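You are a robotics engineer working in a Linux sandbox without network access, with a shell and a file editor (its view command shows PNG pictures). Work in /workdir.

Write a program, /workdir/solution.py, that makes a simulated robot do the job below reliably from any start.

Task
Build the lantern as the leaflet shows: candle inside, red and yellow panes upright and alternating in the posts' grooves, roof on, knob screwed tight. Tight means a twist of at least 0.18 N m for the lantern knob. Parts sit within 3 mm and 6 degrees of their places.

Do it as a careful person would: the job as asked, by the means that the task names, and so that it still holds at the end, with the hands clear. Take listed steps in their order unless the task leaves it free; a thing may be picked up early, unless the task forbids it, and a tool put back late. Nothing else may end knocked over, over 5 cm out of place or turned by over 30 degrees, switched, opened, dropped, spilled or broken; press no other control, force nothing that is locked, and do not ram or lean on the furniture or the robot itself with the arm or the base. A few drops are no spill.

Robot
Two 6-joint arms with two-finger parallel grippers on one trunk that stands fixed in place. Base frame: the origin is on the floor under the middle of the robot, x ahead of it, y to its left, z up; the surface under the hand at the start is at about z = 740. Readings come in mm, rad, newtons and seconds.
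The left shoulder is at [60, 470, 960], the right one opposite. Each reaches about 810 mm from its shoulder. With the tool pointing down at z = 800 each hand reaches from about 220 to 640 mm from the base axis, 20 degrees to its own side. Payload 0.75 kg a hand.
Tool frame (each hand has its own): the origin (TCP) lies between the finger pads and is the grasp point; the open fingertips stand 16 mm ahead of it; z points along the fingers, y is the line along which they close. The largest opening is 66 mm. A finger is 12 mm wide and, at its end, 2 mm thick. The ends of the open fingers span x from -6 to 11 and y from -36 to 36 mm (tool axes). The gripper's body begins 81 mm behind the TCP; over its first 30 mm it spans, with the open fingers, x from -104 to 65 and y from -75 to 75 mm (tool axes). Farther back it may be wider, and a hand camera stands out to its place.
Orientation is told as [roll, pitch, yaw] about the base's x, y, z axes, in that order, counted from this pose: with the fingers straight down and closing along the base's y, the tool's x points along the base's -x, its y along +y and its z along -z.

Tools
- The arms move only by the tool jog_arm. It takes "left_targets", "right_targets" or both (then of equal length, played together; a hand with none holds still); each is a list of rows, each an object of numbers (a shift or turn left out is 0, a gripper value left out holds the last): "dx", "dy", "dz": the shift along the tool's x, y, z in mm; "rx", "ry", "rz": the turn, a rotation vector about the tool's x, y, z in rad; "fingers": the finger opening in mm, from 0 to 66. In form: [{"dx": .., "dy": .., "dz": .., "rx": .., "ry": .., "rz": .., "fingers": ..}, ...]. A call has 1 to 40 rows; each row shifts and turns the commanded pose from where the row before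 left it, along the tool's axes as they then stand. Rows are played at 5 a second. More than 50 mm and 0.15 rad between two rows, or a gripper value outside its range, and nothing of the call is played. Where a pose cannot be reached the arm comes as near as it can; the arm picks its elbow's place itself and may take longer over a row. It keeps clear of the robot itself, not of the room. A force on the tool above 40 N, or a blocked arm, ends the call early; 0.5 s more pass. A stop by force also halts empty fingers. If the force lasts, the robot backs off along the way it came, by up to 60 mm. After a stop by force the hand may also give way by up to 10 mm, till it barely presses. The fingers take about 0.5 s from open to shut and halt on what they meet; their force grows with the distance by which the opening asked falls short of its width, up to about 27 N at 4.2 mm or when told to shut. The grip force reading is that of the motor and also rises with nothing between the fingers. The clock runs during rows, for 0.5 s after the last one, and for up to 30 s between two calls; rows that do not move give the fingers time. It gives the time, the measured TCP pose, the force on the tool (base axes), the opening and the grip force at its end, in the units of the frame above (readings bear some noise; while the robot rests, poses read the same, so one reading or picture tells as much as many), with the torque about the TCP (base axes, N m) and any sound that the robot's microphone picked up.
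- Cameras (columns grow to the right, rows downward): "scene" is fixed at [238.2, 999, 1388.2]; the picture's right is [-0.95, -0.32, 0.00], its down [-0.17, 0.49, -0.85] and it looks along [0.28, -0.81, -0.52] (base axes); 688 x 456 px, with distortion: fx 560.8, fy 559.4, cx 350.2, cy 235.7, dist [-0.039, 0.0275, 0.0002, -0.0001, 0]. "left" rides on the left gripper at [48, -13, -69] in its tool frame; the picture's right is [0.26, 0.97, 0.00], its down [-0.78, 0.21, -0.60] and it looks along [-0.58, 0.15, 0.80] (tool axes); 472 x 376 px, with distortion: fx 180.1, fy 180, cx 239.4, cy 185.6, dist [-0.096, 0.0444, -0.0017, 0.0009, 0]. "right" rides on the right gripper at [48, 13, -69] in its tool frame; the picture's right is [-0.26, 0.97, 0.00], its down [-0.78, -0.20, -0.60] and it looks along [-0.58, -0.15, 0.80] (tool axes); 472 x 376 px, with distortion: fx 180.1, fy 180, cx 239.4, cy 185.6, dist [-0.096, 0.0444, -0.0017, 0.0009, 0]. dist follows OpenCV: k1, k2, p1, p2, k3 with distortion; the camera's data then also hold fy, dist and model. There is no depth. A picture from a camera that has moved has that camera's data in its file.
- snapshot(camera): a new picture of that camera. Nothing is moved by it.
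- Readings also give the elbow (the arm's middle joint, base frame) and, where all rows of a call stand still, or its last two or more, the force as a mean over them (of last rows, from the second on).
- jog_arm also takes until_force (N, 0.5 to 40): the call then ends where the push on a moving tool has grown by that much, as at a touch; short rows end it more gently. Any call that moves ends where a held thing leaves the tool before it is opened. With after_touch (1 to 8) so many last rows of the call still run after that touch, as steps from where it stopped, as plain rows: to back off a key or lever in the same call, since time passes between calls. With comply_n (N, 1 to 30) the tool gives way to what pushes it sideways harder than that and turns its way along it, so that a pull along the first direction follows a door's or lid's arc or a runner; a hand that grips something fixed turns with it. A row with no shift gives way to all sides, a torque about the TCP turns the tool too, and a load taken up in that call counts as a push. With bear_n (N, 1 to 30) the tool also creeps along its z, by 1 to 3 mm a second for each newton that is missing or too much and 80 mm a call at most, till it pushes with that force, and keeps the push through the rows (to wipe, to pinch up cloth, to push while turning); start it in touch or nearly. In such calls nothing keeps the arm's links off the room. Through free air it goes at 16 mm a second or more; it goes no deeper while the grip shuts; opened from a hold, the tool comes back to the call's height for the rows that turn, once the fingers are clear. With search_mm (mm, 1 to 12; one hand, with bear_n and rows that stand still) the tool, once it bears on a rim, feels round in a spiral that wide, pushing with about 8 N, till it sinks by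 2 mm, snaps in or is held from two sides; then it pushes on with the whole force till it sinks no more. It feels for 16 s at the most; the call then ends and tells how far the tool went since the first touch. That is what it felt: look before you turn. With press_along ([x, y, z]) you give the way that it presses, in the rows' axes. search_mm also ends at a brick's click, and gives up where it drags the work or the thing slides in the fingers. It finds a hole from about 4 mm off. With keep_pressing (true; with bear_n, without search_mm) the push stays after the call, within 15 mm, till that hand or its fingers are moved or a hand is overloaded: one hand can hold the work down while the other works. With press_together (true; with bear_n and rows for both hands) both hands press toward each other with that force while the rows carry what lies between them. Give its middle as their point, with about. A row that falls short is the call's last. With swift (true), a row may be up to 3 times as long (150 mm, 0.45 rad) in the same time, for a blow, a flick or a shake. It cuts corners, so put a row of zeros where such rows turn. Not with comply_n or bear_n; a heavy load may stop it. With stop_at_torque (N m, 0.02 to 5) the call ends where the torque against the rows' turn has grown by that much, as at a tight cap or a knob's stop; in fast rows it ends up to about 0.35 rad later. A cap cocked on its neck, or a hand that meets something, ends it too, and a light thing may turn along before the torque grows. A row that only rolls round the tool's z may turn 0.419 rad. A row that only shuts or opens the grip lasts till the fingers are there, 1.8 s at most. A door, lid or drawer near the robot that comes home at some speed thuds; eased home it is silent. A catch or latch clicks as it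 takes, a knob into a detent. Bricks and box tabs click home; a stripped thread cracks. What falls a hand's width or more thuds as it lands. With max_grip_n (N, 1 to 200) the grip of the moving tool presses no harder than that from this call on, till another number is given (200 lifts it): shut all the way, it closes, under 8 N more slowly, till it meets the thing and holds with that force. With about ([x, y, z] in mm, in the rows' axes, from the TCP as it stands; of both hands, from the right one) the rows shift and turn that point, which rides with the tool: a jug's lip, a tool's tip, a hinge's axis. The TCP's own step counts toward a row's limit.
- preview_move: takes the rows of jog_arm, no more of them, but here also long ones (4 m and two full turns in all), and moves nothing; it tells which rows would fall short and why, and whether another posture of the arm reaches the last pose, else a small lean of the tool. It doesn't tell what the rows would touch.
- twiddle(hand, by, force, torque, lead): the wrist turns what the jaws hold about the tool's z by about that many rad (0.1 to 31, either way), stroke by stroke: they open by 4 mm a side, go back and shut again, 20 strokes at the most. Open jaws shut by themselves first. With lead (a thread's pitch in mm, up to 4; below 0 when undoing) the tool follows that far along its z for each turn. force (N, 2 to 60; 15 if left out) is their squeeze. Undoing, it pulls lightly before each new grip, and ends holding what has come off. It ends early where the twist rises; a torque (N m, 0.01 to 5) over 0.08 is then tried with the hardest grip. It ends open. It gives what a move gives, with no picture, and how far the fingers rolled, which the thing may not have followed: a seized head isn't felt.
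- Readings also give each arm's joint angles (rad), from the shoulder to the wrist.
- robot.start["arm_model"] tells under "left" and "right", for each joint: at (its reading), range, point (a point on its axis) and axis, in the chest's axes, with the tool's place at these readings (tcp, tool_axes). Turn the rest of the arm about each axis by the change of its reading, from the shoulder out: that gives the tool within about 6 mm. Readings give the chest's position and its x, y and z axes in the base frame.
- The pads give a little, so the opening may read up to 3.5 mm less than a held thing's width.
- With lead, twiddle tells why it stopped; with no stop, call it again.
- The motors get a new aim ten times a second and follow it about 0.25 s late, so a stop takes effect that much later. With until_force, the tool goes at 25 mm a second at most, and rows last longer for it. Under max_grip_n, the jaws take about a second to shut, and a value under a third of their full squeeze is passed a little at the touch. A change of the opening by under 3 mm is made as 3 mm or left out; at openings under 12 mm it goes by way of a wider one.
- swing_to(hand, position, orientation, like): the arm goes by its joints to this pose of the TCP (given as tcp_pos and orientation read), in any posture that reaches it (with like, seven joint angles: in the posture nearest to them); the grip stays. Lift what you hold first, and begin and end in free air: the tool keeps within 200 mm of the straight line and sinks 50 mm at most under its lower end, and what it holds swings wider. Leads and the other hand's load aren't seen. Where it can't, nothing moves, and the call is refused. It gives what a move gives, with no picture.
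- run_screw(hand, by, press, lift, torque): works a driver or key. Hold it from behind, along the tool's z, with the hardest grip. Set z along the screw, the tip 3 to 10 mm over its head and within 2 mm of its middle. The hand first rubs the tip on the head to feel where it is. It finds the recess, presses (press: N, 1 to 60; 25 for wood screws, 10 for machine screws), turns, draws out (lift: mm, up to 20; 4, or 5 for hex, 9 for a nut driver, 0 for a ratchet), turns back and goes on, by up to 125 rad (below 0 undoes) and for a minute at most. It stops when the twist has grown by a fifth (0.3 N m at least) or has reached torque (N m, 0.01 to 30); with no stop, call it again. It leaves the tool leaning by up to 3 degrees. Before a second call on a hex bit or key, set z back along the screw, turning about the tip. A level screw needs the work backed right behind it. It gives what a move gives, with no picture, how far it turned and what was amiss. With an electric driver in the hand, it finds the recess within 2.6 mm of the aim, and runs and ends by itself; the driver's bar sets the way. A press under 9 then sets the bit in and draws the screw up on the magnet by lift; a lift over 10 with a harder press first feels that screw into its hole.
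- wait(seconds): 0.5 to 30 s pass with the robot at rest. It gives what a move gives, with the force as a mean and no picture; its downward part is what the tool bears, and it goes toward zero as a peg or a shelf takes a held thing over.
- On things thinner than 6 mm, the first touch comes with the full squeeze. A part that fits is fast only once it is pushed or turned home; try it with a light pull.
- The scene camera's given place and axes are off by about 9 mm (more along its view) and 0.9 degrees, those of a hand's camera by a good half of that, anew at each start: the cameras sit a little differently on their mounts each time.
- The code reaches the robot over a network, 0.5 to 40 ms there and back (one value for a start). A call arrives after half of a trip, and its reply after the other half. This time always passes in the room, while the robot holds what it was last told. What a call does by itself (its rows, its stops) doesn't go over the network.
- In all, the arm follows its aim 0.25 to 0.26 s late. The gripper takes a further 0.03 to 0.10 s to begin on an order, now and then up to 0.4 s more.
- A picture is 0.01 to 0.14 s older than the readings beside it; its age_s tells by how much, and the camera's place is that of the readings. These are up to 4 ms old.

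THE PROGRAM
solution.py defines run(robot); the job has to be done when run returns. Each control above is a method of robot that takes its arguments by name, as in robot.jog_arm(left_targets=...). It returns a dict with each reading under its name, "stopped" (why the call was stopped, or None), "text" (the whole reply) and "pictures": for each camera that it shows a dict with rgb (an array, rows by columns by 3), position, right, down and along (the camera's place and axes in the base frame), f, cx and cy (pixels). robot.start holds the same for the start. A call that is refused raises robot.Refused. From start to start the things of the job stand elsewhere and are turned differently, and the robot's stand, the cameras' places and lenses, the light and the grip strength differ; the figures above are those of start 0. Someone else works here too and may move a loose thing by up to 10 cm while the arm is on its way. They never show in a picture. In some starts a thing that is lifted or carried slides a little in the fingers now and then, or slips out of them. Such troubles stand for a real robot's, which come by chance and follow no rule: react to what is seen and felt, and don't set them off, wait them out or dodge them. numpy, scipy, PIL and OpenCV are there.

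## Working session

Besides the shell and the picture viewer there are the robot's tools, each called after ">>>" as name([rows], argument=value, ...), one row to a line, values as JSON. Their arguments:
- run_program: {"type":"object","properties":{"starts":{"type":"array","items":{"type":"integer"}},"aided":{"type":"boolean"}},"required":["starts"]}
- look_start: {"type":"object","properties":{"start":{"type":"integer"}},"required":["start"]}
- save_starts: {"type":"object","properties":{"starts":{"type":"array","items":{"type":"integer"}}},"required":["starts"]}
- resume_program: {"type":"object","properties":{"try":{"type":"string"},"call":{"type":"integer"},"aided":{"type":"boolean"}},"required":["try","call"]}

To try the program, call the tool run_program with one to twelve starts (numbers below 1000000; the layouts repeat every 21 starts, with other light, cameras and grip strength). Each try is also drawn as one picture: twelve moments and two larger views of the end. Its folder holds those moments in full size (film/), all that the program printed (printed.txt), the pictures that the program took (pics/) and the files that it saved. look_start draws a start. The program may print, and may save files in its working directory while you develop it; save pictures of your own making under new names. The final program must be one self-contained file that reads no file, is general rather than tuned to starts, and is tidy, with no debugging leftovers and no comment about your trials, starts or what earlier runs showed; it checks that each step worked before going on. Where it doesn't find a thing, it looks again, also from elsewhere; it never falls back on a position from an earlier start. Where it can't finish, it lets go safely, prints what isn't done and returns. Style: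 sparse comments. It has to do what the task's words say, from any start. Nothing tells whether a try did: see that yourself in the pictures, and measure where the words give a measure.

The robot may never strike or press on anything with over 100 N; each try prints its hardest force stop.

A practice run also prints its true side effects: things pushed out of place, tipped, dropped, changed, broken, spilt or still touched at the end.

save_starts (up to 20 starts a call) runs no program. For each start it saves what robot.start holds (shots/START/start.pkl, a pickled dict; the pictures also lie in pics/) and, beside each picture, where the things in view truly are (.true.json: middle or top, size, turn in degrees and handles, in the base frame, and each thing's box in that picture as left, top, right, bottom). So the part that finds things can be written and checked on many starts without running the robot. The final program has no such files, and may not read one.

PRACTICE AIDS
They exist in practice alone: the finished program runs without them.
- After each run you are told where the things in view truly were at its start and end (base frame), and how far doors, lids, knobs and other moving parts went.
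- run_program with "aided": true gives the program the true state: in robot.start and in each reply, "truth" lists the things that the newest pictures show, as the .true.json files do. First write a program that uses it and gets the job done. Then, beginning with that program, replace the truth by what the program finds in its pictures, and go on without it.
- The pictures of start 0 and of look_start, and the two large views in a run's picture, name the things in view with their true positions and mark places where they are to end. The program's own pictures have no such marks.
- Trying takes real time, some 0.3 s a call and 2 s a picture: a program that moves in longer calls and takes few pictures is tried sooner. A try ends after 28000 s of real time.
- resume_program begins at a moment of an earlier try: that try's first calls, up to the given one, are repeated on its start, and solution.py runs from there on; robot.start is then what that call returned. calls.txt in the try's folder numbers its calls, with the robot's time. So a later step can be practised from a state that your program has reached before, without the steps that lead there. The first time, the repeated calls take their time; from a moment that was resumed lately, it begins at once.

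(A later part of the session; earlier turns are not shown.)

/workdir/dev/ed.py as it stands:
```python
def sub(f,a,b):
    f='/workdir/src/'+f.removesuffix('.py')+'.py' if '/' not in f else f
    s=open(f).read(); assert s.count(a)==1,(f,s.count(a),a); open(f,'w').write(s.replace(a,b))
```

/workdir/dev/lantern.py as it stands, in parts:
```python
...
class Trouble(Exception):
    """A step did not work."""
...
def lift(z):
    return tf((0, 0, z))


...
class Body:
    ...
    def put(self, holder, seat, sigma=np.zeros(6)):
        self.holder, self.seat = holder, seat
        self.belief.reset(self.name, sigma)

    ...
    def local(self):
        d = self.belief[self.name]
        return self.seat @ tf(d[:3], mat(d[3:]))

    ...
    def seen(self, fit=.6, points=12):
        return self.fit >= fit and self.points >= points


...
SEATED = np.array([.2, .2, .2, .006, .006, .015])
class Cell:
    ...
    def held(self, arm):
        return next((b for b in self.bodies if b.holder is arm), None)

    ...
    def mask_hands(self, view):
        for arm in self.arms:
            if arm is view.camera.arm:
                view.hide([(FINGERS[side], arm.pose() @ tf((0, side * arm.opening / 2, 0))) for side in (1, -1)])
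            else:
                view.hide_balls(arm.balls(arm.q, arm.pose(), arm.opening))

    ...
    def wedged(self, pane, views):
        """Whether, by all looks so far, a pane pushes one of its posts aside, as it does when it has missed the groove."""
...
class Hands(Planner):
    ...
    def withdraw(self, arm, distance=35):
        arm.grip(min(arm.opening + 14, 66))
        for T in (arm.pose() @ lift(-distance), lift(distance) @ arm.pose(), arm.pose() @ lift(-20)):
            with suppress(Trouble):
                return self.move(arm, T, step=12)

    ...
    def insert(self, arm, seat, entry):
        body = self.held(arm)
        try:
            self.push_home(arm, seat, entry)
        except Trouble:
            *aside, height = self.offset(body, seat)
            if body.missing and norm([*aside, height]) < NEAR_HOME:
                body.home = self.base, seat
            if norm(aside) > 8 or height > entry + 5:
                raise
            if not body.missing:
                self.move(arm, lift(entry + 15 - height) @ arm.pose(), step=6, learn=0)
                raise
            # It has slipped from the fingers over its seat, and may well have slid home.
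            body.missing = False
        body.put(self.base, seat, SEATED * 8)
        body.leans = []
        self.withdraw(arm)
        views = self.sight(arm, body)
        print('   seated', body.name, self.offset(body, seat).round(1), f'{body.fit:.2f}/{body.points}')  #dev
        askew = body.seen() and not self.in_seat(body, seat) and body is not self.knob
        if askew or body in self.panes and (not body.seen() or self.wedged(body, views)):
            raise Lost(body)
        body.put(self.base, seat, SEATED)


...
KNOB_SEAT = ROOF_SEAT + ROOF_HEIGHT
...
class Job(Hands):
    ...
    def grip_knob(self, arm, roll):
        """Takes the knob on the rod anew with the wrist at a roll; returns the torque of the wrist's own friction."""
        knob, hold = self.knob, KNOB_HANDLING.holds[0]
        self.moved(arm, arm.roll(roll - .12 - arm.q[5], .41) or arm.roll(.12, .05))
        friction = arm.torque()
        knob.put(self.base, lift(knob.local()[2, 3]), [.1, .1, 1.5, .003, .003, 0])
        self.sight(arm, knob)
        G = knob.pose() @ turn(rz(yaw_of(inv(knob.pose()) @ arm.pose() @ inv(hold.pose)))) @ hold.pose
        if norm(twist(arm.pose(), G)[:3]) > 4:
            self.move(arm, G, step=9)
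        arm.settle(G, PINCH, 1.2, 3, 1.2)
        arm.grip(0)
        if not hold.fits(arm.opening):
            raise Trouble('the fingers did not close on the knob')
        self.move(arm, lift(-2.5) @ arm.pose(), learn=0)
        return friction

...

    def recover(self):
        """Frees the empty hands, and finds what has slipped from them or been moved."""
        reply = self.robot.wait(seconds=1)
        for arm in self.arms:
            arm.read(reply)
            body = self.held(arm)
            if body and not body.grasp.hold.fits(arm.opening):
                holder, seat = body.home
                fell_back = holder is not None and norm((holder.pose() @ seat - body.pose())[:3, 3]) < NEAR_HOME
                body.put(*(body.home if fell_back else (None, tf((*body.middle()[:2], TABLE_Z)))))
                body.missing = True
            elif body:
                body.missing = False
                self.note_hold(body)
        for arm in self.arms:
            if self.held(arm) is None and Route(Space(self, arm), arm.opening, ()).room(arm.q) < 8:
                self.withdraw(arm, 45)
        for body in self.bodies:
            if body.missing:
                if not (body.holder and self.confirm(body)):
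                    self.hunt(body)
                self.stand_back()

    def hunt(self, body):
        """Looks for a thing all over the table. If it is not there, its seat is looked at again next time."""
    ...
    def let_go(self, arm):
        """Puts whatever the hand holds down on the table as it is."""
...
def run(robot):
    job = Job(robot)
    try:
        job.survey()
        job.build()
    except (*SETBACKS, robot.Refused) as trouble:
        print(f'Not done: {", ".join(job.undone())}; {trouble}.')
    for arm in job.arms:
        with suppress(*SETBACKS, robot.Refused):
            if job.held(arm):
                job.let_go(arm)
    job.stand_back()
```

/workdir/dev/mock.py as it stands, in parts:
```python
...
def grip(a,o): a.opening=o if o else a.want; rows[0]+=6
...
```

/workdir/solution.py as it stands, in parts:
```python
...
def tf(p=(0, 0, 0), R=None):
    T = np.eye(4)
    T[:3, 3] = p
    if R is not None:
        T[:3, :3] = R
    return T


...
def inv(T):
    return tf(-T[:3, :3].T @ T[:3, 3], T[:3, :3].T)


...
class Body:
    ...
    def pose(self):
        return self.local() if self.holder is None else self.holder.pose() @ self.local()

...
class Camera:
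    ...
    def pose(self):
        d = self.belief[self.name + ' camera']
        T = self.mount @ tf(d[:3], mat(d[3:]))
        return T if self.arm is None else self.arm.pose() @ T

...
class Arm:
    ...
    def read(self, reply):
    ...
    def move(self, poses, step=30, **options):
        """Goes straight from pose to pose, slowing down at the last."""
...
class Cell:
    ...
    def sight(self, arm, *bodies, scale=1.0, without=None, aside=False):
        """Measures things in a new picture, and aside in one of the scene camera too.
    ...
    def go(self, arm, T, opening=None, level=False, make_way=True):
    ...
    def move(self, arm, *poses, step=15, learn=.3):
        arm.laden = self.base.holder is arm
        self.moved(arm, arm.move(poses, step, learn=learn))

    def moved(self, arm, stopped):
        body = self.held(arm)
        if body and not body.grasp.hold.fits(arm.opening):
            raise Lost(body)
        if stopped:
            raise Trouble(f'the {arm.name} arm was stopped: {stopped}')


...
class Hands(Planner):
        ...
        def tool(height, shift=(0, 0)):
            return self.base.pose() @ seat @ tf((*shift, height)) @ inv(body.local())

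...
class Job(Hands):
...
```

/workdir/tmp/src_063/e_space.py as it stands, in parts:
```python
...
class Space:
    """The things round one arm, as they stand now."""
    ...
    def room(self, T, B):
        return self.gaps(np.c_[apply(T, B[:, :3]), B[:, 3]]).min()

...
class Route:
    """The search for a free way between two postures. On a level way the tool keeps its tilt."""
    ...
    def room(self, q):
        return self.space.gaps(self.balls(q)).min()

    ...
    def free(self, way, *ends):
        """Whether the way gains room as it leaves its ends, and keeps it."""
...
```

```bash
cd /workdir; cat src/d_arm.py
```

```text
# ---------------------------------------------------------------- the arms

UPPER_ARM, FOREARM, HAND = np.array([59.55, 0, 300.0]), 300.0, 199.7
FRICTION = np.array([3.3, 11, 7, 1.5, 1.5, 5]) * 1e-3
LADEN_FRICTION, LADEN_SAG = np.array([[1, 1.6, 1.7, 1, 1, 1], [1, 2.1, 1.9, 4.5, 3.5, 1]])
JITTER = np.array([1.2, 1.5, 1.8, 2.5, 2.5, 2.5]) * 1e-3
LOW = np.array([-3.0, -1.7, .3, -3.0, .1, -2.95])
HIGH = np.array([3.0, 1.205, 2.9, 3.0, 2.14, 2.95])
PINCH, TIP = np.array([[3.5, 0, 10], [3.5, 0, 16]])


def within_limits(q):
    return ((q > LOW) & (q < HIGH)).all()


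def balls(lo, hi, r):
    """Rows of x, y, z and radius that fill a box."""
    counts = np.ceil((np.subtract(hi, lo) - 2 * r) / (1.4 * r) - .01).astype(int) + 1
    X = grid(*[np.linspace(a + r, b - r, n) if n > 1 else [(a + b) / 2] for a, b, n in zip(lo, hi, counts)])
    return np.c_[X, np.full(len(X), r)]


def finger_balls(z):
    x0, x1, y0, y1 = (np.interp(z, (-85, -48, -14, 16), v) for v in (
        (-26, -26, -12, -1.4), (36, 26, 14.4, 8.5), (0, 5, 3, 0), (26, 31, 14.8, 2.4)))
    r = (y1 - y0) / 2
    return [(x, y0 + r, z, r) for x in np.linspace(x0 + r, x1 - r, 3)]


FINGER_BALLS = np.vstack([finger_balls(z) for z in (14.5, 9, 2, -7, -18, -31, -46, -66)])
HAND_BALLS = np.vstack([
    balls((-31, -78, -103), (38, 78, -78), 12.5), balls((-36, -30, -205), (33, 30, -100), 30),
    balls((-109, -27, -138), (-50, 27, -78), 14), balls((34, -26, -90), (68, 26, -59), 12), (0, 0, -HAND, 48)])


def hand_balls(opening):
    finger = FINGER_BALLS + [0, opening / 2, 0, 0]
    return np.vstack([finger, finger * [1, -1, 1, 1], HAND_BALLS])


class Camera:
    """A camera on a hand or in the room, with the unknown error of its mount."""

    def __init__(self, belief, name, arm, told, sigma):
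        self.belief, self.name, self.arm, self.mount = belief, name, arm, told
        belief.reset(name + ' camera', sigma)

    def pose(self):
        d = self.belief[self.name + ' camera']
        T = self.mount @ tf(d[:3], mat(d[3:]))
        return T if self.arm is None else self.arm.pose() @ T

    def names(self):
        return [self.name + ' camera'] + ([] if self.arm is None else self.arm.names())


class Arm:
    """One arm. Joint vectors are readings; poses are true ones, as far as the belief knows them."""

    def __init__(self, robot, belief, name):
        self.robot, self.belief, self.name = robot, belief, name
        self.side = 1 if name == 'left' else -1
        self.signs = np.array([-self.side, 1, 1, -self.side, 1, -self.side])
        model, chest = robot.start['arm_model'][name], robot.start['chest position']
        self.shoulder = np.round(np.add(model['point'][1], chest))
        belief.reset(name + ' zeros', [.02, .012, .012, .06, .05, .06])
        belief.reset(name + ' stand', [9, 7, 4, .004, .004])
        self.command, self.lag, self.way, self.laden = None, np.zeros((2, 6)), np.zeros(6), False
        self.read(robot.start)
        told = View(robot.start['pictures'][name]).told
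        self.camera = Camera(belief, name, self, inv(self.chain(self.q)) @ told, [4, 4, 8, .008, .008, .008])
        self.tips = {side: Body(belief, f'{name} finger {side}', FINGERTIPS[side]) for side in (1, -1)}

    def chain(self, q):
        upper = rz(q[0]) @ ry(q[1])
        fore = upper @ ry(q[2])
        R = fore @ rz(q[3]) @ ry(q[4]) @ rz(q[5])
        return tf(self.shoulder + upper @ UPPER_ARM + fore[:, 2] * FOREARM + R[:, 2] * HAND, R)

    def unchain(self, T):
        """The joint angles for a tool pose, or a stack of them, with the elbow up; NaN out of reach."""
        x, y, z = (T[..., :3, 3] - T[..., :3, 2] * HAND - self.shoulder).T
        upper, crook = norm(UPPER_ARM), np.arctan2(UPPER_ARM[0], UPPER_ARM[2])
        cos = (x * x + y * y + z * z - upper ** 2 - FOREARM ** 2) / (2 * upper * FOREARM)
        bend, pan = np.arccos(np.where(np.abs(cos) > 1, np.nan, cos)), np.arctan2(y, x)
        slant = np.arctan2(np.hypot(x, y), z) + np.arctan2(upper * np.sin(bend), FOREARM + upper * np.cos(bend))
        X, Y, Z = T[..., 0, :3].T, T[..., 1, :3].T, T[..., 2, :3].T
        X, Y = X * np.cos(pan) + Y * np.sin(pan), Y * np.cos(pan) - X * np.sin(pan)
        X, Z = X * np.cos(slant) - Z * np.sin(slant), Z * np.cos(slant) + X * np.sin(slant)
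        return np.array([pan, slant - bend - crook, bend + crook, np.arctan2(Y[2], X[2]),
                         np.arctan2(np.hypot(X[2], Y[2]), Z[2]), np.arctan2(Z[1], -Z[0])]).T

    def stand(self):
        d = self.belief[self.name + ' stand']
        return tf(self.shoulder + d[:3], rx(d[3]) @ ry(d[4])) @ tf(-self.shoulder)

    def pose_at(self, q):
        return self.stand() @ self.chain(q + self.belief[self.name + ' zeros'] + self.belief[self.name + ' jitter'])

    def pose(self):
        return self.pose_at(self.q)

    def names(self):
        return [self.name + part for part in (' zeros', ' stand', ' jitter')]

    def solve(self, T):
        """The readings at which the tool truly has the pose T."""
        return self.unchain(inv(self.stand()) @ T) - self.belief[self.name + ' zeros'] - self.belief[self.name + ' jitter']

    def joints_for(self, T):
        q = self.solve(T)
        if not within_limits(q):
            raise Trouble(f'the {self.name} arm cannot reach a pose')
        return q

    def balls(self, q, T, opening, load=()):
        """The arm as balls in the room, with the points of a load given in the tool's frame."""
        B = np.vstack([hand_balls(opening), np.c_[np.reshape(load, (-1, 3)), np.zeros(len(load))]])
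        elbow = self.shoulder + rz(q[0]) @ ry(q[1]) @ UPPER_ARM
        links = np.vstack([np.linspace(self.shoulder, elbow, 6), np.linspace(elbow, apply(T, (0, 0, -HAND)), 8)[1:-1]])
        return np.vstack([np.c_[apply(T, B[:, :3]), B[:, 3]], np.c_[links, np.full(len(links), 45)]])

    def read(self, reply):
        q = np.array(reply[self.name + '_joint angles'], float)[[0, 1, 3, 4, 5, 6]] * self.signs
        roll, pitch, yaw = reply[self.name + '_orientation']
        other = self.unchain(tf(reply[self.name + '_tcp_pos'], rz(yaw) @ ry(pitch) @ rx(roll) @ DOWN))
        self.q = (q + other) / 2 if np.abs(other - q).max() < .008 else q
        self.opening = reply[self.name + '_grip_width']
        self.reply = reply
        self.belief.reset(self.name + ' jitter', JITTER)

    def sag(self, q):
        """How far each joint's aim has to lead for the arm's own weight and, when laden, that of the base."""
        upper, fore = np.sin(q[1] + .2), np.sin(q[1] + q[2])
        forearm = rz(q[0]) @ ry(q[1] + q[2])
        load = np.cross(self.chain(q)[:3, 2], -UP)
        pitch, roll, wrist = load @ forearm[:, 1], load @ forearm[:, 2], load @ (forearm @ rz(q[3]))[:, 1]
        own = -1e-3 * np.array([0, 14 * upper + 8 * fore + 3 * pitch, 13 * fore + 2 * pitch, 6 * roll, 6 * wrist, 0])
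        return own * (LADEN_SAG if self.laden else 1)

    def overreach(self, T):
        """By how many mm the hand, at a tool pose or a stack of them, is too far out to lift the base with ease."""
        weight = T[..., :2, 3] - .6 * HAND * T[..., :2, 2]
        return np.maximum(norm(weight - self.shoulder[:2]) + (915 - T[..., 2, 3]) / 8 - 540, 0)

    def aim_for(self, q, way):
        lag = np.where(way > 0, self.lag[0], np.where(way < 0, self.lag[1], self.lag.mean(0)))
        return q + self.sag(q) + way * FRICTION * (LADEN_FRICTION if self.laden else 1) + lag

    def take_over(self):
        """At the start and after a stop, gives the arm an aim that is known, close to where it stands."""
        if self.command is not None:
            return
        self.command = self.q + self.sag(self.q)
        T = self.chain(self.command)
        like = np.insert(self.command * self.signs, 2, 0)
        with suppress(self.robot.Refused):
            self.read(self.robot.swing_to(
                hand=self.name, position=T[:3, 3].tolist(), like=like.tolist(),
                orientation=Rotation.from_matrix(T[:3, :3] @ DOWN).as_euler('xyz').tolist()))

    def send(self, aims, fingers=None, **options):
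        """Plays a list of joint aims. Returns why it was stopped, if it was."""
        self.take_over()
        rows, last = [], self.command
        for aim in aims:
            A, B = self.chain(last), self.chain(aim)
            d = twist(A, B)
            count = int(max(norm(d[:3]) / 46, norm(d[3:]) / .14)) + 1
            for k in range(count):
                step = inv(self.chain(last + (aim - last) * k / count)) @ self.chain(last + (aim - last) * (k + 1) / count)
                rows.append(dict(zip(('dx', 'dy', 'dz', 'rx', 'ry', 'rz'), np.r_[step[:3, 3], rv(step[:3, :3])].tolist())))
            last = aim
        if fingers is not None:
            rows[0]['fingers'] = float(fingers)
        self.command = last
        return self.play(rows, **options)

    def play(self, rows, **options):
        for k in range(0, len(rows), 40):
            reply = self.robot.jog_arm(**{self.name + '_targets': rows[k:k + 40]}, **options)
            self.read(reply)
            if reply['stopped'] or 'out of reach' in reply['text']:
                self.command = None
                return reply['stopped'] or 'out of reach'
        if 'bear_n' in options:
            self.command = None
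        return None

    def roll(self, angle, step, **options):
        """Turns the hand about its own axis and nothing else."""
        self.take_over()
        count = int(abs(angle) / step) + 1
        self.command = self.command + [0, 0, 0, 0, 0, angle]
        self.way[5] = np.sign(angle)
        return self.play([{'rz': float(angle / count)}] * count, **options)

    def follow(self, path, fingers=None, learn=.3, **options):
        """Goes through a list of joint vectors, one a row, leading each joint by its friction."""
        aims, last, way = [], self.q, np.zeros(6)
        for k, q in enumerate(path):
            ahead = path[min(k + 1, len(path) - 1)] - last
            moving = np.abs(ahead) > 1.2e-3
            way = np.where(moving, np.sign(ahead), way)
            last = np.where(moving, q, last)
            aims.append(self.aim_for(q, way))
        start, self.way = self.q, way
        stopped = self.send(aims, fingers, **options)
        if learn and not stopped:
            miss = np.clip(path[-1] - self.q, -.01, .01) * (np.abs(self.q - start) > 3e-3)
            self.lag += learn * miss * np.array([way > 0, way < 0])
        return stopped

    def move(self, poses, step=30, **options):
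        """Goes straight from pose to pose, slowing down at the last."""
        line = [self.pose()]
        for T in poses:
            start, d = line[-1], twist(line[-1], T)
            count = int(max(norm(d[:3]) / step, norm(d[3:]) / .13)) + 1
            line += [between(start, T, (k + 1) / count) for k in range(count)]
        line[-1:] = [between(*line[-2:], share) for share in (.7, .92, 1)]
        path = [*np.clip(self.solve(np.array(line[1:-1])), LOW, HIGH), self.joints_for(line[-1])]
        if not np.abs(np.diff([self.q, *path], axis=0)).max() < .6:
            raise Trouble(f'the wrist of the {self.name} arm would flip')
        return self.follow(path, **options)

    def settle(self, T, point=(0, 0, 0), within=1.0, tries=9, height=2.0):
        """Nudges the tool until its point lies within so many mm, sideways, of where the pose T has it."""
        self.take_over()
        goal = self.joints_for(T)
        for attempt in range(tries):
            miss = apply(self.pose_at(goal), point) - apply(self.pose(), point)
            gap, slant = goal - self.q, norm(twist(self.pose(), self.pose_at(goal))[3:])
            if max(norm(miss[:2]) / within, abs(miss[2]) / height, slant / .015) < max(attempt / 3, 1):
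                return True
            way = np.sign(gap) * (np.abs(gap) > np.array([1, 2, 2.5, 1.5, 2, 5]) * 1e-3)
            aim = np.where(way == 0, self.command,
                           np.where(way == self.way, self.command + .8 * gap, self.aim_for(goal - .2 * gap, way)))
            self.way = np.where(way == 0, self.way, way)
            if self.send([aim]):
                break
        return False

    def grip(self, opening):
        self.take_over()
        return self.send([self.command] * 3, opening)

    def push(self):
        return self.reply[self.name + '_wrist_force'][2]

    def torque(self):
        return self.reply[self.name + '_moment'][2]
```

```bash
cd /workdir; sed -n 1,75p src/g_plans.py; cat src/b_shapes.py; grep -h "seated knob" runs/05[0-9]*/out.txt runs/06*/out.txt
```

```text
# ---------------------------------------------------------------- choosing how to carry a thing

class Hold:
    """A way to pinch a thing: the tool's pose in the thing's frame. Only a final hold serves to put it down."""

    def __init__(self, point, heading, tilt, width, cost=0.0, final=True, short=0.0):
        self.pose = leaning(point, heading, np.radians(tilt)) @ tf(-PINCH - short * UP)
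        self.tilt, self.width, self.cost, self.final = tilt, width, cost, final
        self.opening = min(width + 20 - 2 * short, 66)

    def fits(self, opening):
        return max(self.width - 4.5, .7) < opening < self.width + 3.5

    def balls(self, opening):
        B = hand_balls(opening)
        return np.c_[apply(self.pose, B[:, :3]), B[:, 3]]


class Handling:
    """The holds for a kind of thing, which looks the same after each of so many equal turns.

    The rescues are further holds with which to pick it up after a fall."""

    def __init__(self, holds, spins, level=False, rescues=()):
        self.holds, self.spins, self.level, self.rescues = holds, turns(spins), level, list(rescues)

    @lru_cache(None)
    def passes(self, given):
        """The (cost, hold, spin) with which the other hand can take the thing over."""
        options, A = [], given.balls(given.width)
        for hold in () if self.level else self.holds:
            B = np.vstack([hold.balls(hold.width), hold.balls(hold.opening)])
            for spin in self.spins[::max(len(self.spins) // 8, 1)]:
                gaps = cdist(A[:, :3], apply(spin, B[:, :3])) - A[:, 3:] - B[:, 3]
                fingers, hands = gaps.min(), gaps[np.ix_(A[:, 3] > 11, B[:, 3] > 11)].min()
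                if fingers > 5 and hands > 20:
                    options.append((hold.cost + (max(45 - hands, 0) / 25) ** 2 + (max(11 - fingers, 0) / 3) ** 2, hold, spin))
        return options


class Grasp:
    """One hand's turn at a thing. If it takes over from the other hand, meeting is where that one holds it."""

    def __init__(self, arm, hold, spin):
        self.arm, self.hold, self.spin, self.meeting = arm, hold, spin, None


class Plan:
    def __init__(self, cost, body, grasps, target=None):
        self.cost, self.body, self.grasps, self.target = cost, body, grasps, target

    def __lt__(self, other):
        return self.cost < other.cost


def cheapest(plans):
    return min((plan for plan in plans if plan), default=None)


def axis_holds(height, width, tilts, headings=(0,), **options):
    return [Hold((0, 0, height), heading, tilt, width, cost, **options)
            for tilt, cost in tilts.items() for heading in headings]


BASE_HANDLING = Handling(
    axis_holds(ROD_TOP - 26, 6, {0: .3, -15: .2, 20: .5, -30: 0, -45: 0, -60: .3, -75: 1, 40: 1.5, 60: 2.5, 75: 3}, circle(3) / 6)
    + axis_holds(ROD_TOP - 76, 6, {-45: 0, -55: .3, -75: 1, 45: 1.5}, circle(3) / 6), 6, level=True)
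ROOF_HANDLING = Handling(axis_holds(
    47, 34, {0: 0, -15: .4, 15: .4, -30: 1, 30: 1, -42: 2, 42: 2}, circle(3) / 6), 6, level=True)
CANDLE_HANDLING = Handling(
    axis_holds(36, 32, {60: .3, 72: .6}) + axis_holds(28, 32, {60: .6, 72: .9})
    + axis_holds(58, 32, {sign * tilt: tilt / 150 for tilt in (0, 25, 42, 48, 54, 60, 66, 72) for sign in (1, -1)})
    + axis_holds(58, 32, {56: 4, -56: 4}, short=3), 72,
    rescues=[hold for height in (10, 28, 58) for hold in axis_holds(
        height, 32, dict.fromkeys((90, -90, 115, -115, 135, -135, 180)[:4 if height > 10 else 7], 1), final=False)])
# ---------------------------------------------------------------- the parts

# Colours are relative to the white of the table; ANY stands for one that cannot be foreseen.
WOOD, GOLD, RED, PINE = (.5, .26, .22), (.82, .6, .15), (.8, .16, .1), (.9, .73, .5)
YELLOW, STEEL = (1.05, .85, .42), (.7, .68, .65)
BLACK, GREY, ANY = (.05, .03, .03), (.2, .19, .18), (np.nan,) * 3

DECK, ROD_TOP, POST_RING = 29.0, 200.0, 72.0
TENON, POST_TOP = 14.0, 112.0
PANE_WIDTH, PANE_HEIGHT = 62.0, 108.0
CANDLE_HEIGHT, ROOF_HEIGHT = 70.0, 56.0


def lathe(colour, *profile, sides=16, lid=None):
    return [Solid(ring(r0, sides), z0, z1, colour, top=ring(r1, sides), smooth=True, lid=lid)
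            for (r0, z0), (r1, z1) in zip(profile, profile[1:])]


BASE = Shape(
    Solid(ring(100, 6), 0, 5.9, GOLD), Solid(ring(92.9, 6), 5.9, DECK, WOOD),
    *lathe(STEEL, (3, DECK), (3, ROD_TOP), sides=12),
    *[Solid(rect(11.7, 7.6, POST_RING), DECK - 1, DECK + .02, BLACK, at=turn(rz(a))) for a in circle(6)])
ROOF = Shape(
    Solid(ring(104, 6), 9, 12, RED), Solid(ring(104, 6), 12, 38, RED, top=ring(17, 6)),
    *lathe(ANY, (17, 33), (17, ROOF_HEIGHT), sides=24, lid=GOLD),
    *[Solid(rect(14, 5, 105), 3, 16, GOLD, at=turn(rz(a)), mute=True) for a in circle(6)])
POST_RACK = Shape(Solid(rect(100.2, 170), 0, 22.3, PINE))
PANE_RACK = Shape(Solid(rect(270.2, 110), 0, 20.3, PINE))
POST = Shape(*[Solid(section, 0, POST_TOP, WOOD) for section in (
    [(9, -5.2), (9, 5.2), (0, 10.4), (0, -10.4)], [(0, 10.4), (-2.8, 8.8), (0, 4)], [(0, -4), (-2.8, -8.8), (0, -10.4)],
    [(-3.7, -2.5), (-3.7, 2.5), (-6.2, 6.8), (-9, 5.2), (-9, -5.2), (-6.2, -6.8)],
    [(0, -4.6), (0, 4.6), (-3.8, 2.5), (-3.8, -2.5)])],
    Solid(rect(11, 7), 2 - TENON, 0, WOOD), Solid(rect(7.5, 3.5), -TENON, 2 - TENON, WOOD, top=rect(11, 7)))
PANES = {colour: Shape(Solid(rect(PANE_WIDTH, 3), 0, PANE_HEIGHT, colour)) for colour in (RED, YELLOW, ANY)}
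CANDLE, LYING_CANDLE = [Shape(
    *lathe(GOLD, (16.8, 0), (16.8, 15.2)), *lathe(side, (16.2, 15.2), (16.2, CANDLE_HEIGHT), lid=lid),
    *lathe(GREY, (3.7, CANDLE_HEIGHT - 1), (3.7, CANDLE_HEIGHT + .02), sides=12))
    for side, lid in (((1.13, 1.06, .95), (1.15, 1.12, 1.08)), ((1.3, 1.24, 1.15), (.85, .78, .68)))]
KNOB = Shape(*lathe(GOLD, (13.8, 0), (13.8, 18.2), (6.4, 25.5), (7.8, 32), (.6, 40.4)),
             *lathe(BLACK, (3.6, -.02), (3.6, 1), sides=12))
STAND = Shape(Solid(rect(400, 1400, -6), 0, 843, ANY),
              *[Solid(rect(260, 220, 45, y), 843, 895, ANY) for y in (470, -470)])


def finger_section(side, x0, x1, y0, y1):
    return rect(x1 - x0, y1 - y0, (x0 + x1) / 2, side * (y0 + y1) / 2)


FINGERTIPS = {side: Shape(
    Solid(finger_section(side, -12, 14.4, 3, 14.8), -14, 16, GREY, top=finger_section(side, -1.4, 8.5, .1, 1.6)),
    Solid(finger_section(side, -14, 16, 2, 17), -20, -13, ANY, mute=True)) for side in (1, -1)}
FINGERS = {side: Shape(
    Solid(finger_section(side, -26, 26, 5, 31), -48, 16, ANY, top=finger_section(side, -1.4, 8.5, 0, 1.6)),
    Solid(finger_section(side, -26, 31, 4, 29), -62, -44, ANY, top=finger_section(side, -26, 27, 4, 31)),
    Solid(finger_section(side, -26, 38, -2, 24), -85, -60, ANY)) for side in (1, -1)}
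   seated knob [-1.1 -0.3  2.1] 0.87/99
   seated knob [ 0.2 -0.1  0.6] 0.74/100
   seated knob [ 0.5 -0.5  1.4] 0.73/97
   seated knob [-0.8 -0.3  1.9] 0.78/101
   seated knob [-1.2  0.   1.9] 0.88/98
   seated knob [-1.3  0.1  2.1] 0.89/100
   seated knob [-0.3  0.4  0.3] 0.77/101
   seated knob [-1.6 -0.2  2.4] 0.77/103
   seated knob [-0.5  0.6  1.4] 0.80/98
   seated knob [-1.7 -0.7  3.3] 0.84/98
   seated knob [-0.3 -0.2  1.2] 0.75/97
   seated knob [-0.7  0.2  2.2] 0.84/102
   seated knob [-0.7 -0.5  2.6] 0.80/102
   seated knob [-0.9 -0.7  2. ] 0.85/120
   seated knob [-1.5  0.5  5.4] 0.69/101
   seated knob [-0.3  0.4  2.3] 0.86/101
   seated knob [-1.4 -0.4  2.8] 0.85/104
   seated knob [-0.8 -0.3  2. ] 0.85/96
   seated knob [-1.4 -0.3  2.1] 0.85/107
   seated knob [-1.2 -0.2  1.8] 0.85/101
   seated knob [-0.7  0.1  1. ] 0.86/101
   seated knob [-0.3 -0.6  2.2] 0.82/98
   seated knob [-1.  -0.7  2.1] 0.75/101
   seated knob [-0.7 -0.   3.1] 0.70/99
   seated knob [-1.1 -0.1  2.6] 0.89/101
   seated knob [-0.6 -0.1  1.5] 0.86/97
   seated knob [-0.6 -0.7  2.3] 0.82/98
   seated knob [-0.7  0.1  2.7] 0.76/102
   seated knob [-0.7 -0.8  2.8] 0.80/101
   seated knob [-1.  -1.1  2.1] 0.74/99
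   seated knob [-1.5  0.4  2. ] 0.75/100
   seated knob [-1.6 -1.   3.6] 0.79/103
   seated knob [-0.  -0.3  1.1] 0.87/100
   seated knob [-1.2  0.2  1.3] 0.86/99
   seated knob [-1.  -0.1  2. ] 0.85/99
   seated knob [-1.3 -0.5  2.7] 0.85/103
```

```bash
cd /workdir; grep -n "tumbled" src/*.py; grep -n -A8 "^class Lost" src/*.py; grep -n -A45 "^class Body" src/*.py | cut -d- -f3- ; cat dev/scen.py; sed -n 76,92p src/g_plans.py
```

```text
src/c_vision.py:207:        self.fit, self.points, self.missing, self.tumbled = 0.0, 0, False, False
src/f_find.py:142:        for shape, colour, rests in [(usual, *sign) for sign in SIGNS[usual]] + AFTER_A_FALL.get(usual, []) * body.tumbled:
src/f_find.py:253:                views.append(self.glance(middle, body, close=body.tumbled and body.shape.radius < 80))
src/g_plans.py:115:        holds = handling.holds + (handling.rescues if body.holder is None and body.tumbled else [])
src/h_skills.py:192:        """Shows a post that has tumbled to the cameras from all sides, to tell which of its faces is the gold one."""
src/h_skills.py:203:        post.tumbled = False
src/i_job.py:38:            if body.holder is None and body.tumbled:
src/i_job.py:194:        if plan and plan.body.tumbled:
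src/i_job.py:307:        self.arranged, body.tumbled = False, True
src/i_job.py:313:                body.tumbled = False
src/a_geom.py:26:class Lost(Trouble):
src/a_geom.py-27-    def __init__(self, body):
src/a_geom.py-28-        super().__init__(f'the {body.name} is not where it was')
src/a_geom.py-29-        body.missing = True
src/a_geom.py-30-
src/a_geom.py-31-
src/a_geom.py-32-SETBACKS = Trouble, ValueError
src/a_geom.py-33-
src/a_geom.py-34-
src/c_vision.py:201:class Body:
    """A thing whose pose is that of its holder (None for the room), a seat on it and a small unknown rest."""

    def __init__(self, belief, name, shape):
        self.belief, self.name, self.shape = belief, name, shape
        self.holder = self.seat = self.grasp = self.home = None
        self.fit, self.points, self.missing, self.tumbled = 0.0, 0, False, False
        self.leans, self.shown_at, self.seen_from = [], [], []

    def put(self, holder, seat, sigma=np.zeros(6)):
        self.holder, self.seat = holder, seat
        self.belief.reset(self.name, sigma)

    def loosen(self, sigma, frame):
        """Adds doubt along and about the axes of a frame in the room."""
        F = inv(self.pose()) @ frame
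        R = F[:3, :3]
        self.belief.loosen(self.name, sigma, np.block([[R, np.cross(F[:3, 3], R.T).T], [np.zeros((3, 3)), R]]))

    def middle(self):
        return apply(self.pose(), self.shape.middle)

    def root(self):
        """The body that bears this one and is itself in a hand or on the table."""
        return self.holder.root() if isinstance(self.holder, Body) else self

    def local(self):
        d = self.belief[self.name]
        return self.seat @ tf(d[:3], mat(d[3:]))

    def pose(self):
        return self.local() if self.holder is None else self.holder.pose() @ self.local()

    def names(self):
        return [self.name] + ([] if self.holder is None else self.holder.names())

    def seen(self, fit=.6, points=12):
        return self.fit >= fit and self.points >= points


def relative_slopes(belief, camera, body, camera_slopes):
    """Twist of the body against the camera, about the body's origin, per unit of each state."""
    J = belief.slopes(body.pose, body.names()) - camera_slopes
    J[:3] -= np.cross(camera_slopes[3:].T, body.pose()[:3, 3] - camera.pose()[:3, 3]).T
    return J

SCEN={}
KNOB_HANDLING = Handling(
    [Hold((-PINCH[0], 0, 10), 0, 0, 28)]
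    + axis_holds(9, 28, {90: 0, -90: 0, 110: .3, -110: .3, 130: .8, -128: .8, 70: .5, -70: .5, 180: 0}, final=False)
    + axis_holds(9, 28, {sign * tilt: 2 for tilt in (60, 80, 100, 120, 140) for sign in (1, -1)}, final=False, short=3.5)
    + axis_holds(11, 28, {25: .3, -25: .3, 45: .6, -38: .6}, final=False), 48)
POST_HANDLING = Handling(
    [Hold((0, 0, POST_TOP - 18), np.pi / 2 + k * SIXTH, tilt, 18, (tilt / 25) ** 2 + (k % 3 > 0) + (tilt < 0))
     for k in range(6) for tilt in (0, -15, 15, -30, 30)]
    + axis_holds(20, 18, {90: 2, -90: 2, 125: 2, -125: 2}, np.pi / 2 + circle(6), final=False), 1,
    rescues=[Hold((0, 0, height), k * SIXTH / 2, tilt, 18 if k % 2 else 20, abs(height - 50) / 40 + abs(abs(tilt) - 90) / 50, False)
             for k in range(12) for height in (14, 50, 72, 98) for tilt in (90, -90, 65, -65, 115, -115, 135, -135, 45, -45)])
PANE_TOP_HOLDS = [Hold((3, 0, PANE_HEIGHT - 16), heading, tilt, 3, cost) for heading, tilt, cost in (
    (0, 0, 0), (0, -12, 0), (0, -25, .6), (0, -38, 1.5), (np.pi, 22, .6), (np.pi, 35, 1.2))]
PANE_HANDLING = Handling(PANE_TOP_HOLDS + [
    Hold((-19, 0, height), heading, tilt, 3, cost, final=False) for heading, tilt, height, cost in (
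        (0, 78, 72, 0), (0, 70, 70, .3), (0, 85, 78, .3), (0, 60, 70, .6), (0, 45, 85, 1),
        (np.pi, -60, 80, .5), (np.pi, -45, 85, .8))], 2,
```

```bash
cd /workdir; cat dev/probe.py; cat dev/resume.py; cat dev/build.py; ls dev; grep -n "SCEN" -r dev/*.py | head -20
```

```text
import os; os.environ['OMP_NUM_THREADS']=os.environ['OPENBLAS_NUM_THREADS']='1'
import sys,shutil; sys.path.insert(0,'/workdir/dev')
from dbg import *
def run(robot):
    shutil.copy('/workdir/dev/lantern.py','lantern.py')
    rec=Rec(robot); hook(rec,True); dumps(rec); out=sys.stdout; sys.stdout=open('out.txt','w',buffering=1); t0=time.process_time()
    from scen import SCEN; from sab import sabotage; S=SCEN.get(int(os.getcwd().split('start')[-1]))
    class Enough(Exception): pass
    def enough(c): raise Enough
    if S=='short': Job.mount_candle=enough
    elif S=='knoboff':
        ph=Job.push_home; once=[]
        def push_home(c,arm,seat,entry):
            ph(c,arm,seat,entry)
            if c.held(arm) is c.knob and not once:
                once.append(1); arm.grip(48); arm.move([arm.pose()@tf((22,0,0))],6); arm.grip(0); c.moved(arm,'test')
        Job.push_home=push_home
    elif S: sabotage(rec,**S)
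    try: LN.run(rec)
    except Enough: pass
    finally:
        rec.save(); print(f'END n={rec.n} t={rec.log[-1][2].get("time")} cpu={time.process_time()-t0:.0f}'); sys.stdout=out
        print(''.join(l[:110].rstrip()+'\n' for l in [l for l in open('out.txt') if l.startswith(('  TROUBLE','Not done','END'))][-4:]))
import os; os.environ['OMP_NUM_THREADS']=os.environ['OPENBLAS_NUM_THREADS']='1'
import sys,shutil; sys.path.insert(0,'/workdir/dev')
from dbg import *
CK,UNTIL='058_start92/ck/c77.pkl','posts'
def run(robot):
    rec=Rec(robot); hook(rec,True); dumps(rec); out=sys.stdout; sys.stdout=open('out.txt','w',buffering=1); Arm.laden=False
    c=undump('/workdir/runs/'+CK,rec)[0]; un=Job.undone
    c.overview=View(pickle.load(open('/workdir/runs/'+CK.split('/')[0]+'/log.pkl','rb'))[0][2]['pictures']['scene'])
    Job.undone=lambda s: un(s) if UNTIL in un(s) and rec.n<300 else []
    try: c.build()
    except Exception as e: print('EXC',repr(e))
    finally: rec.save(); sys.stdout=out
import glob,re,sys
def build(final=False):
    s='\n\n'.join(open(f).read() for f in sorted(glob.glob('/workdir/src/*.py')))
    if final: s=''.join(l for l in s.splitlines(True) if not l.rstrip().endswith('#dev'))
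    return s
if __name__=='__main__':
    open('/workdir/dev/lantern.py','w').write(build())
    if 'final' in sys.argv: open('/workdir/solution.py','w').write(build(True))
__pycache__
an.py
an1.py
an10.py
an11.py
an12.py
an13.py
an2.py
an3.py
an4.py
an5.py
an6.py
an7.py
an8.py
an9.py
bc.py
bd.py
brief.sh
build.py
cc.py
cv1.py
cv2_.py
cv3.py
cv4.py
cv5.py
data.py
dbg.py
dc.py
dc2.py
dc3.py
dr.py
e.py
ed.py
err1.py
err2.py
err3.py
fallback_029.py
fallback_044.py
fallback_046.py
final_049.py
final_052.py
final_057.py
final_063.py
fing.py
fing2.py
fing3.py
fr1.py
fr2.py
fr3.py
g1.py
g2.py
g3.py
g4.py
g5.py
geo0.py
geo1.py
geo2.py
ins.py
jr.py
kin.py
lantern.py
lay.py
lev.py
lint.py
m10.py
m11.py
m12.py
m13.py
m14.py
m15.py
m16.py
m17.py
m18.py
m5.py
m6.py
m7.py
m8.py
m9.py
mb.py
mock.py
mont.py
moved.py
p_lift.py
peek.py
pic.py
plot.py
probe.py
resume.py
rp.py
sab.py
scen.py
sl.py
stat1.py
stat2.py
stat3.py
stat4.py
sv.py
sv2.py
t1.py
t12.py
t4.py
tr.py
v112.py
v70.py
vis.py
x.py
dev/probe.py:7:    from scen import SCEN; from sab import sabotage; S=SCEN.get(int(os.getcwd().split('start')[-1]))
dev/scen.py:1:SCEN={}
```

```bash
cd /workdir; grep -h "^   seated" runs/05[0-9]*/out.txt runs/06*/out.txt | python3 -c "
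import sys,re,collections,numpy as np
d=collections.defaultdict(list)
for l in sys.stdin:
    w=l.split(); f,p=w[-1].split('/'); d[w[1]].append((float(f),int(p)))
for k,v in d.items():
    v=np.array(v); print(k,len(v),np.percentile(v[:,0],[0,1,5,50]).round(2),np.percentile(v[:,1],[0,1,5,50]),((v[:,0]<.6)|(v[:,1]<12)).sum())
"; grep -h "knob h=" runs/06[12]*/out.txt | head -40; grep -h -A1 "at roof\|at knob" runs/06[12]*/out.txt | grep shut | cut -c1-150 | head -24
```

```text
candle 38 [0.54 0.54 0.57 0.78] [121.   122.48 126.7  142.5 ] 4
post 236 [0.   0.   0.67 0.9 ] [ 0.    0.   17.75 37.  ] 12
pane 228 [0.   0.   0.47 0.95] [ 0.  0. 20. 67.] 21
roof 37 [0.92 0.93 0.94 0.99] [247.  247.  248.6 282. ] 0
knob 36 [0.69 0.69 0.72 0.83] [ 96.    96.35  97.   100.5 ] 0
   knob h=8.3 friction=0.12 snug=False t=1225
   knob h=7.6 friction=0.12 snug=False t=1243
   knob h=6.5 friction=0.08 snug=False t=1261
   knob h=5.6 friction=0.11 snug=False t=1277
   knob h=4.8 friction=0.09 snug=False t=1294
   knob h=4.2 friction=0.08 snug=False t=1312
   knob h=3.4 friction=0.09 snug=False t=1329
   knob h=2.5 friction=0.08 snug=False t=1347
   knob h=1.6 friction=0.1 snug=True t=1358
   knob h=7.2 friction=0.13 snug=False t=944
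   knob h=7.3 friction=0.11 snug=False t=964
   knob h=6.3 friction=0.05 snug=False t=984
   knob h=5.4 friction=0.12 snug=False t=1004
   knob h=4.6 friction=0.1 snug=False t=1025
   knob h=3.8 friction=0.09 snug=False t=1045
   knob h=3.0 friction=0.11 snug=False t=1064
   knob h=2.1 friction=0.13 snug=False t=1081
   knob h=1.9 friction=0.07 snug=True t=1090
   knob h=7.5 friction=0.09 snug=False t=1502
   knob h=7.1 friction=0.1 snug=False t=1518
   knob h=6.3 friction=0.13 snug=False t=1533
   knob h=5.2 friction=0.1 snug=False t=1548
   knob h=4.3 friction=0.13 snug=False t=1563
   knob h=3.8 friction=0.14 snug=False t=1577
   knob h=2.9 friction=0.1 snug=False t=1594
   knob h=1.9 friction=0.09 snug=False t=1609
   knob h=2.2 friction=0.08 snug=True t=1620
   knob h=6.6 friction=0.08 snug=False t=1346
   knob h=6.4 friction=0.08 snug=False t=1363
   knob h=5.2 friction=0.09 snug=False t=1384
   knob h=4.6 friction=0.09 snug=False t=1404
   knob h=3.7 friction=0.1 snug=False t=1424
   knob h=2.7 friction=0.06 snug=False t=1440
   knob h=2.3 friction=0.12 snug=False t=1458
   knob h=1.4 friction=0.06 snug=False t=1475
   knob h=1.4 friction=0.15 snug=True t=1486
   knob h=8.5 friction=0.13 snug=False t=1002
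   knob h=7.6 friction=0.13 snug=False t=1021
   knob h=6.7 friction=0.13 snug=False t=1040
   knob h=5.9 friction=0.07 snug=False t=1059
```

```bash
cd /workdir/dev; python3 - <<'E'
from ed import *
sub('h_skills','''            # It has slipped from the fingers over its seat, and may well have slid home.
            body.missing = False
        body.put(self.base, seat, SEATED * 8)
        body.leans = []
''','''            # It has slipped from the fingers over its seat, and may well have slid home.
        body.put(self.base, seat, SEATED * 8)
        doubtful, body.missing, body.leans = body.missing or body in (self.knob, *self.panes), False, []
''')
sub('h_skills','''        if askew or body in self.panes and (not body.seen() or self.wedged(body, views)):''',
'''        if askew or doubtful and not body.seen() or body in self.panes and self.wedged(body, views):''')
sub('i_job','''        knob.put(self.base, lift(knob.local()[2, 3]), [.1, .1, 1.5, .003, .003, 0])''',
'''        knob.put(self.base, lift(max(knob.local()[2, 3], KNOB_SEAT)), [.1, .1, 1.5, .003, .003, 0])''')
sub('i_job','''            raise Trouble('the fingers did not close on the knob')
''','''            # Seen from above, the bare boss of the roof can pass for the knob.
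            self.withdraw(arm, 45)
            self.hunt(knob)
            raise Trouble('the knob has come off the rod')
''')
sub('i_job','''        for arm in self.arms:
            if self.held(arm) is None and Route(Space(self, arm), arm.opening, ()).room(arm.q) < 8:
                self.withdraw(arm, 45)
        for body in self.bodies:
''','''        for arm in self.arms:
            if self.held(arm) is None:
                self.free(arm)
        for body in self.bodies:
''')
sub('i_job','''    def recover(self):
''','''    def free(self, arm):
        if Route(Space(self, arm), arm.opening, ()).room(arm.q) < 8:
            self.withdraw(arm, 45)

    def recover(self):
''')
sub('i_job','''            if job.held(arm):
                job.let_go(arm)
''','''            (job.let_go if job.held(arm) else job.free)(arm)
''')
E
cat ../src/e_space.py | sed -n 1,110p; cat sab.py
```

```text
# ---------------------------------------------------------------- keeping clear

def strain(q):
    """How awkward a posture is: stretched out, or near a wrist's limit or dead point."""
    _, shoulder, elbow, swivel, pitch, roll = q.T
    excess = [shoulder - .9, 8 * (shoulder - 1.11), .95 - elbow, .7 - pitch, 3 * (.35 - pitch), pitch - 1.65, abs(roll) - 2.5]
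    cost = ((np.maximum(excess, 0) / .3) ** 2).sum(0)
    fine = ((q > [-2, -1.5, .45, -2.4, .2, -2.82]) & (q < [2, 1.19, 2.75, 2.4, 2, 2.82])).all(-1)
    return np.where(fine, cost + (swivel / 1.8) ** 2 + (roll / 4) ** 2, np.inf)


def station(T):
    """A tool pose as the wrist's place and three angles."""
    return np.r_[apply(T, (0, 0, -HAND)), lean_of(T)]


def station_pose(s):
    return leaning(s[:3], *s[3:]) @ lift(HAND)


def steps(a, b):
    return np.linspace(a, b, int(np.abs((b - a) / [.04, .04, .05, .08, .08, .12]).max()) + 2)[1:]


class Space:
    """The things round one arm, as they stand now."""

    def __init__(self, cell, arm, ignore=(), alone=False):
        self.arm = arm
        wall = np.array([[-1, 0, 0], UP]), np.array([-240, TABLE_Z + ROD_TOP] if cell.span is None else [-cell.wall(), 1150])
        planes = [(UP[None], np.array([TABLE_Z])), wall]
        planes += [(solid.normals, solid.offsets) for solid in STAND.solids]
        other = cell.other(arm)
        for body in cell.placed():
            T = body.pose()
            if body.root().holder is not arm and body.root() not in ignore and body not in ignore:
                for solid in body.shape.solids:
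                    normals = solid.bounds @ T[:3, :3].T
                    planes.append((normals, (apply(T, solid.corners) @ normals.T).max(0)))
        self.normals, self.offsets = (np.concatenate(v) for v in zip(*planes))
        self.starts = np.cumsum([0] + [len(offsets) for _, offsets in planes[:-1]])
        self.other = None if alone else other.balls(other.q, other.pose(), other.opening)

    def gaps(self, B):
        gaps = np.maximum.reduceat(self.normals @ B[:, :3].T - self.offsets[:, None], self.starts).min(0)
        if self.other is not None:
            gaps = np.minimum(gaps, (cdist(B[:, :3], self.other[:, :3]) - self.other[:, 3]).min(1))
        return gaps - B[:, 3]

    def room(self, T, B):
        return self.gaps(np.c_[apply(T, B[:, :3]), B[:, 3]]).min()

    def tightness(self, postures, poses, opening, wish=14):
        room = np.inf
        for q, T in zip(postures, poses):
            B = self.arm.balls(q, T, opening)
            gaps = self.gaps(B)
            if gaps.min() < .5:
                return np.inf
            room = min(room, gaps[B[:, 3] > 8].min())
        return (1.5 * max(1 - room / wish, 0)) ** 2

    def ranked(self, ways, opening, extra=0.0, limit=np.inf):
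        """Yields (cost, index), easiest first, for those ways (a few poses each) that the hand can pass."""
        postures = self.arm.solve(ways.reshape(-1, 4, 4))
        costs = strain(postures).reshape(ways.shape[:2]).max(1) + extra
        postures = postures.reshape(*ways.shape[:2], 6)
        smooth = np.abs(np.diff(postures, axis=1)).max((1, 2)) < 1.2
        queue = sorted((costs[k], k, False) for k in np.flatnonzero(smooth & (costs < limit)))
        while queue and queue[0][0] < limit:
            cost, k, checked = heappop(queue)
            if checked:
                yield cost, k
            else:
                heappush(queue, (cost + self.tightness(postures[k], ways[k], opening), k, True))


class Route:
    """The search for a free way between two postures. On a level way the tool keeps its tilt."""

    def __init__(self, space, opening, load, level=False):
        self.space, self.arm, self.opening, self.load, self.level = space, space.arm, opening, load, level

    def balls(self, q):
        return self.arm.balls(q, self.arm.pose_at(q), self.opening, self.load)

    def room(self, q):
        return self.space.gaps(self.balls(q)).min()

    def height(self, q):
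        return station(self.arm.pose_at(q))[2] - self.arm.shoulder[2]

    def free(self, way, *ends):
        """Whether the way gains room as it leaves its ends, and keeps it."""
        ends = [(self.balls(q), self.room(q)) for q in ends]
        for q in [*way[::4], *way]:
            B = self.balls(q)
            due = min(14, *[room - 1.5 + .15 * norm(B[:, :3] - end[:, :3]).max() for end, room in ends])
            if self.space.gaps(B).min() < due:
                return False
        return True

    def rungs_above(self, q):
        """Postures a little higher than q, the best first; drawn inward where the arm's reach ends."""
        s = station(self.arm.pose_at(q))
        out, longest = s[:3] - self.arm.shoulder + 20 * UP, max(norm(s[:3] - self.arm.shoulder), 585)
        for side in [np.zeros(2), *ring(8, 8)]:
            xy = (out[:2] + side) * min(np.sqrt(longest ** 2 - out[2] ** 2) / norm(out[:2] + side), 1)
            exact = self.arm.solve(station_pose(np.r_[self.arm.shoulder + [*xy, out[2]], s[3:]]))
            rung = np.clip(exact, LOW + .02, HIGH - .02)
"""sabotage for dev runs. drops: {(kind, nth fetch): rows after the grip}; errors: {nth pane: twist added to the in-hand estimate}"""
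from dbg import *
from collections import Counter
def sabotage(rec,drops={},errors={},early=True):
    S=dict(left=None,n=Counter(),err=None,blind=False); fe=Job.fetch; tk=Job.take; ins=Job.inspect; pl=Arm.play
    def fetch(c,plan):
        kind=plan.body.name.split()[0]; fresh=plan.body.name not in S; S[plan.body.name]=1
        S['due']=S['err']=None; S['blind']=False
        if fresh:
            S['n'][kind]+=1; S['due']=drops.get((kind,S['n'][kind]))
            S['err']=errors.get(S['n'][kind]) if kind=='pane' else None
        return fe(c,plan)
    def take(c,b,g):
        tk(c,b,g)
        if isinstance(S['due'],int): S['left'],S['due'],S['arm'],S['w']=S['due'],None,g.arm,g.hold.width
    def play(a,rows,**k):
        if S['left'] is not None and a is S['arm']:
            if S['left']<len(rows):
                i=S['left']; S['left']=None; rows=[dict(r) for r in rows[:i]]+[{'dx':0.} for _ in range(8)]
                rows[i]['fingers']=float(min(S['w']+12,66)); rows[i+4]['fingers']=0.; print('  SABOTAGE drop',rec.n+1,i)
                pl(a,rows,**k); a.command=None; return 'the held thing left the tool'
            else: S['left']-=len(rows)
        return pl(a,rows,**k)
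    def inspect(c,arm,G):
        v=ins(c,arm,G); S['blind']=False
        if S['due']=='i':
            S['due']=None; S['left'],S['arm'],S['w']=1,arm,c.held(arm).grasp.hold.width; c.move(arm,tf((0,12,-20))@arm.pose())
        if S['err'] is not None:
            b=c.held(arm); e=S['err']; S['err']=None; S['blind']=not early; print('  SABOTAGE error',e)
            c.belief.x[c.belief.blocks[b.name]]+=np.array([e[0],e[1],0,e[1]/92,-e[0]/92,np.radians(e[2])])
            c.belief.loosen(b.name,np.zeros(6)); S['undo']=b,np.array([e[0],e[1],0,e[1]/92,-e[0]/92,np.radians(e[2])])
        return v
    Job.fetch=fetch; Job.take=take; Arm.play=play; Job.inspect=inspect
```

```bash
cd /workdir/dev; python3 - <<'E'
s=open('probe.py').read()
s=s.replace("    elif S: sabotage","""    elif isinstance(S,tuple):
        ph=Job.push_home; once=[]
        def push_home(c,arm,seat,entry):
            if c.held(arm) is c.knob and not once:
                once.append(1); tool=lambda h,x=0,y=0: tf((x,y,0))@c.base.pose()@seat@lift(h)@inv(c.knob.local())
                c.go(arm,tool(entry+20)); c.sight(arm,c.base,c.knob); c.move(arm,tool(entry+20,*S)); c.move(arm,tool(entry-5,*S))
                print('  SABOTAGE knob',rec.n); arm.grip(45); arm.move([tool(entry+30,*S),tool(entry+30),tool(entry+3)],9); arm.grip(18); c.moved(arm,'test')
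            ph(c,arm,seat,entry)
        Job.push_home=push_home
    elif S: sabotage""")
open('probe.py','w').write(s)
open('scen.py','w').write("SCEN={200:(35,0),201:(25,25),202:(25,-25),203:(5,-35),204:(5,35)}\n")
E
cd /workdir; python3 dev/build.py final && python3 dev/lint.py; cp solution.py dev/final_064.py; cd dev; timeout 500 python3 mock.py 1 15 | tail -5; cd ..; cp dev/probe.py solution.py
```

```text
unused def __len__
unused def __getitem__
unused def __lt__
long []
15 FAIL mount_knob the knob is not where it was @mount/fit/insert cpu37 move641s | site [462. 259.] cost 0.6 now 3.6 [] base:0.3/l-30 site [462. 259.] cost -5.8 now 0.2 [] candle:3.1/l-48 pane:7.2/r-60>l22 knob:6.6/r-128>l0
1 FAIL mount_knob the knob is not where it was @mount/fit/insert cpu46 move715s | site [455. 193.] cost 1.2 now inf [] base:0.5/l-30 site [455. 193.] cost -5.5 now 0.5 [] candle:1.1/l-48 pane:7.0/r-60>l22 knob:7.2/r-128>l0
```

```bash
cd /workdir/dev; grep -n "seen\|fit\b\|def sight\|confirm" mock.py
```

```text
15:Job.take=take; Job.look=Job.sight=lambda *a,**k:[None,None]; Job.bears_out=lambda *a:True; Job.wedged=lambda *a:False; Body.seen=lambda b:b.name.startswith("pane")
```

```bash
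cd /workdir/dev; sed -i 's/b.name.startswith("pane")/b.name.startswith(("pane","knob"))/' mock.py; timeout 500 python3 mock.py 1 15 | tail -5 | cut -c1-120
```

```text
15 ok cpu36 move660s | site [462. 259.] cost 0.6 now 3.6 [] base:0.3/l-30 site [462. 259.] cost -5.8 now 0.2 [] candle:3
1 ok cpu45 move733s | site [455. 193.] cost 1.2 now inf [] base:0.5/l-30 site [455. 193.] cost -5.5 now 0.5 [] candle:1.
```

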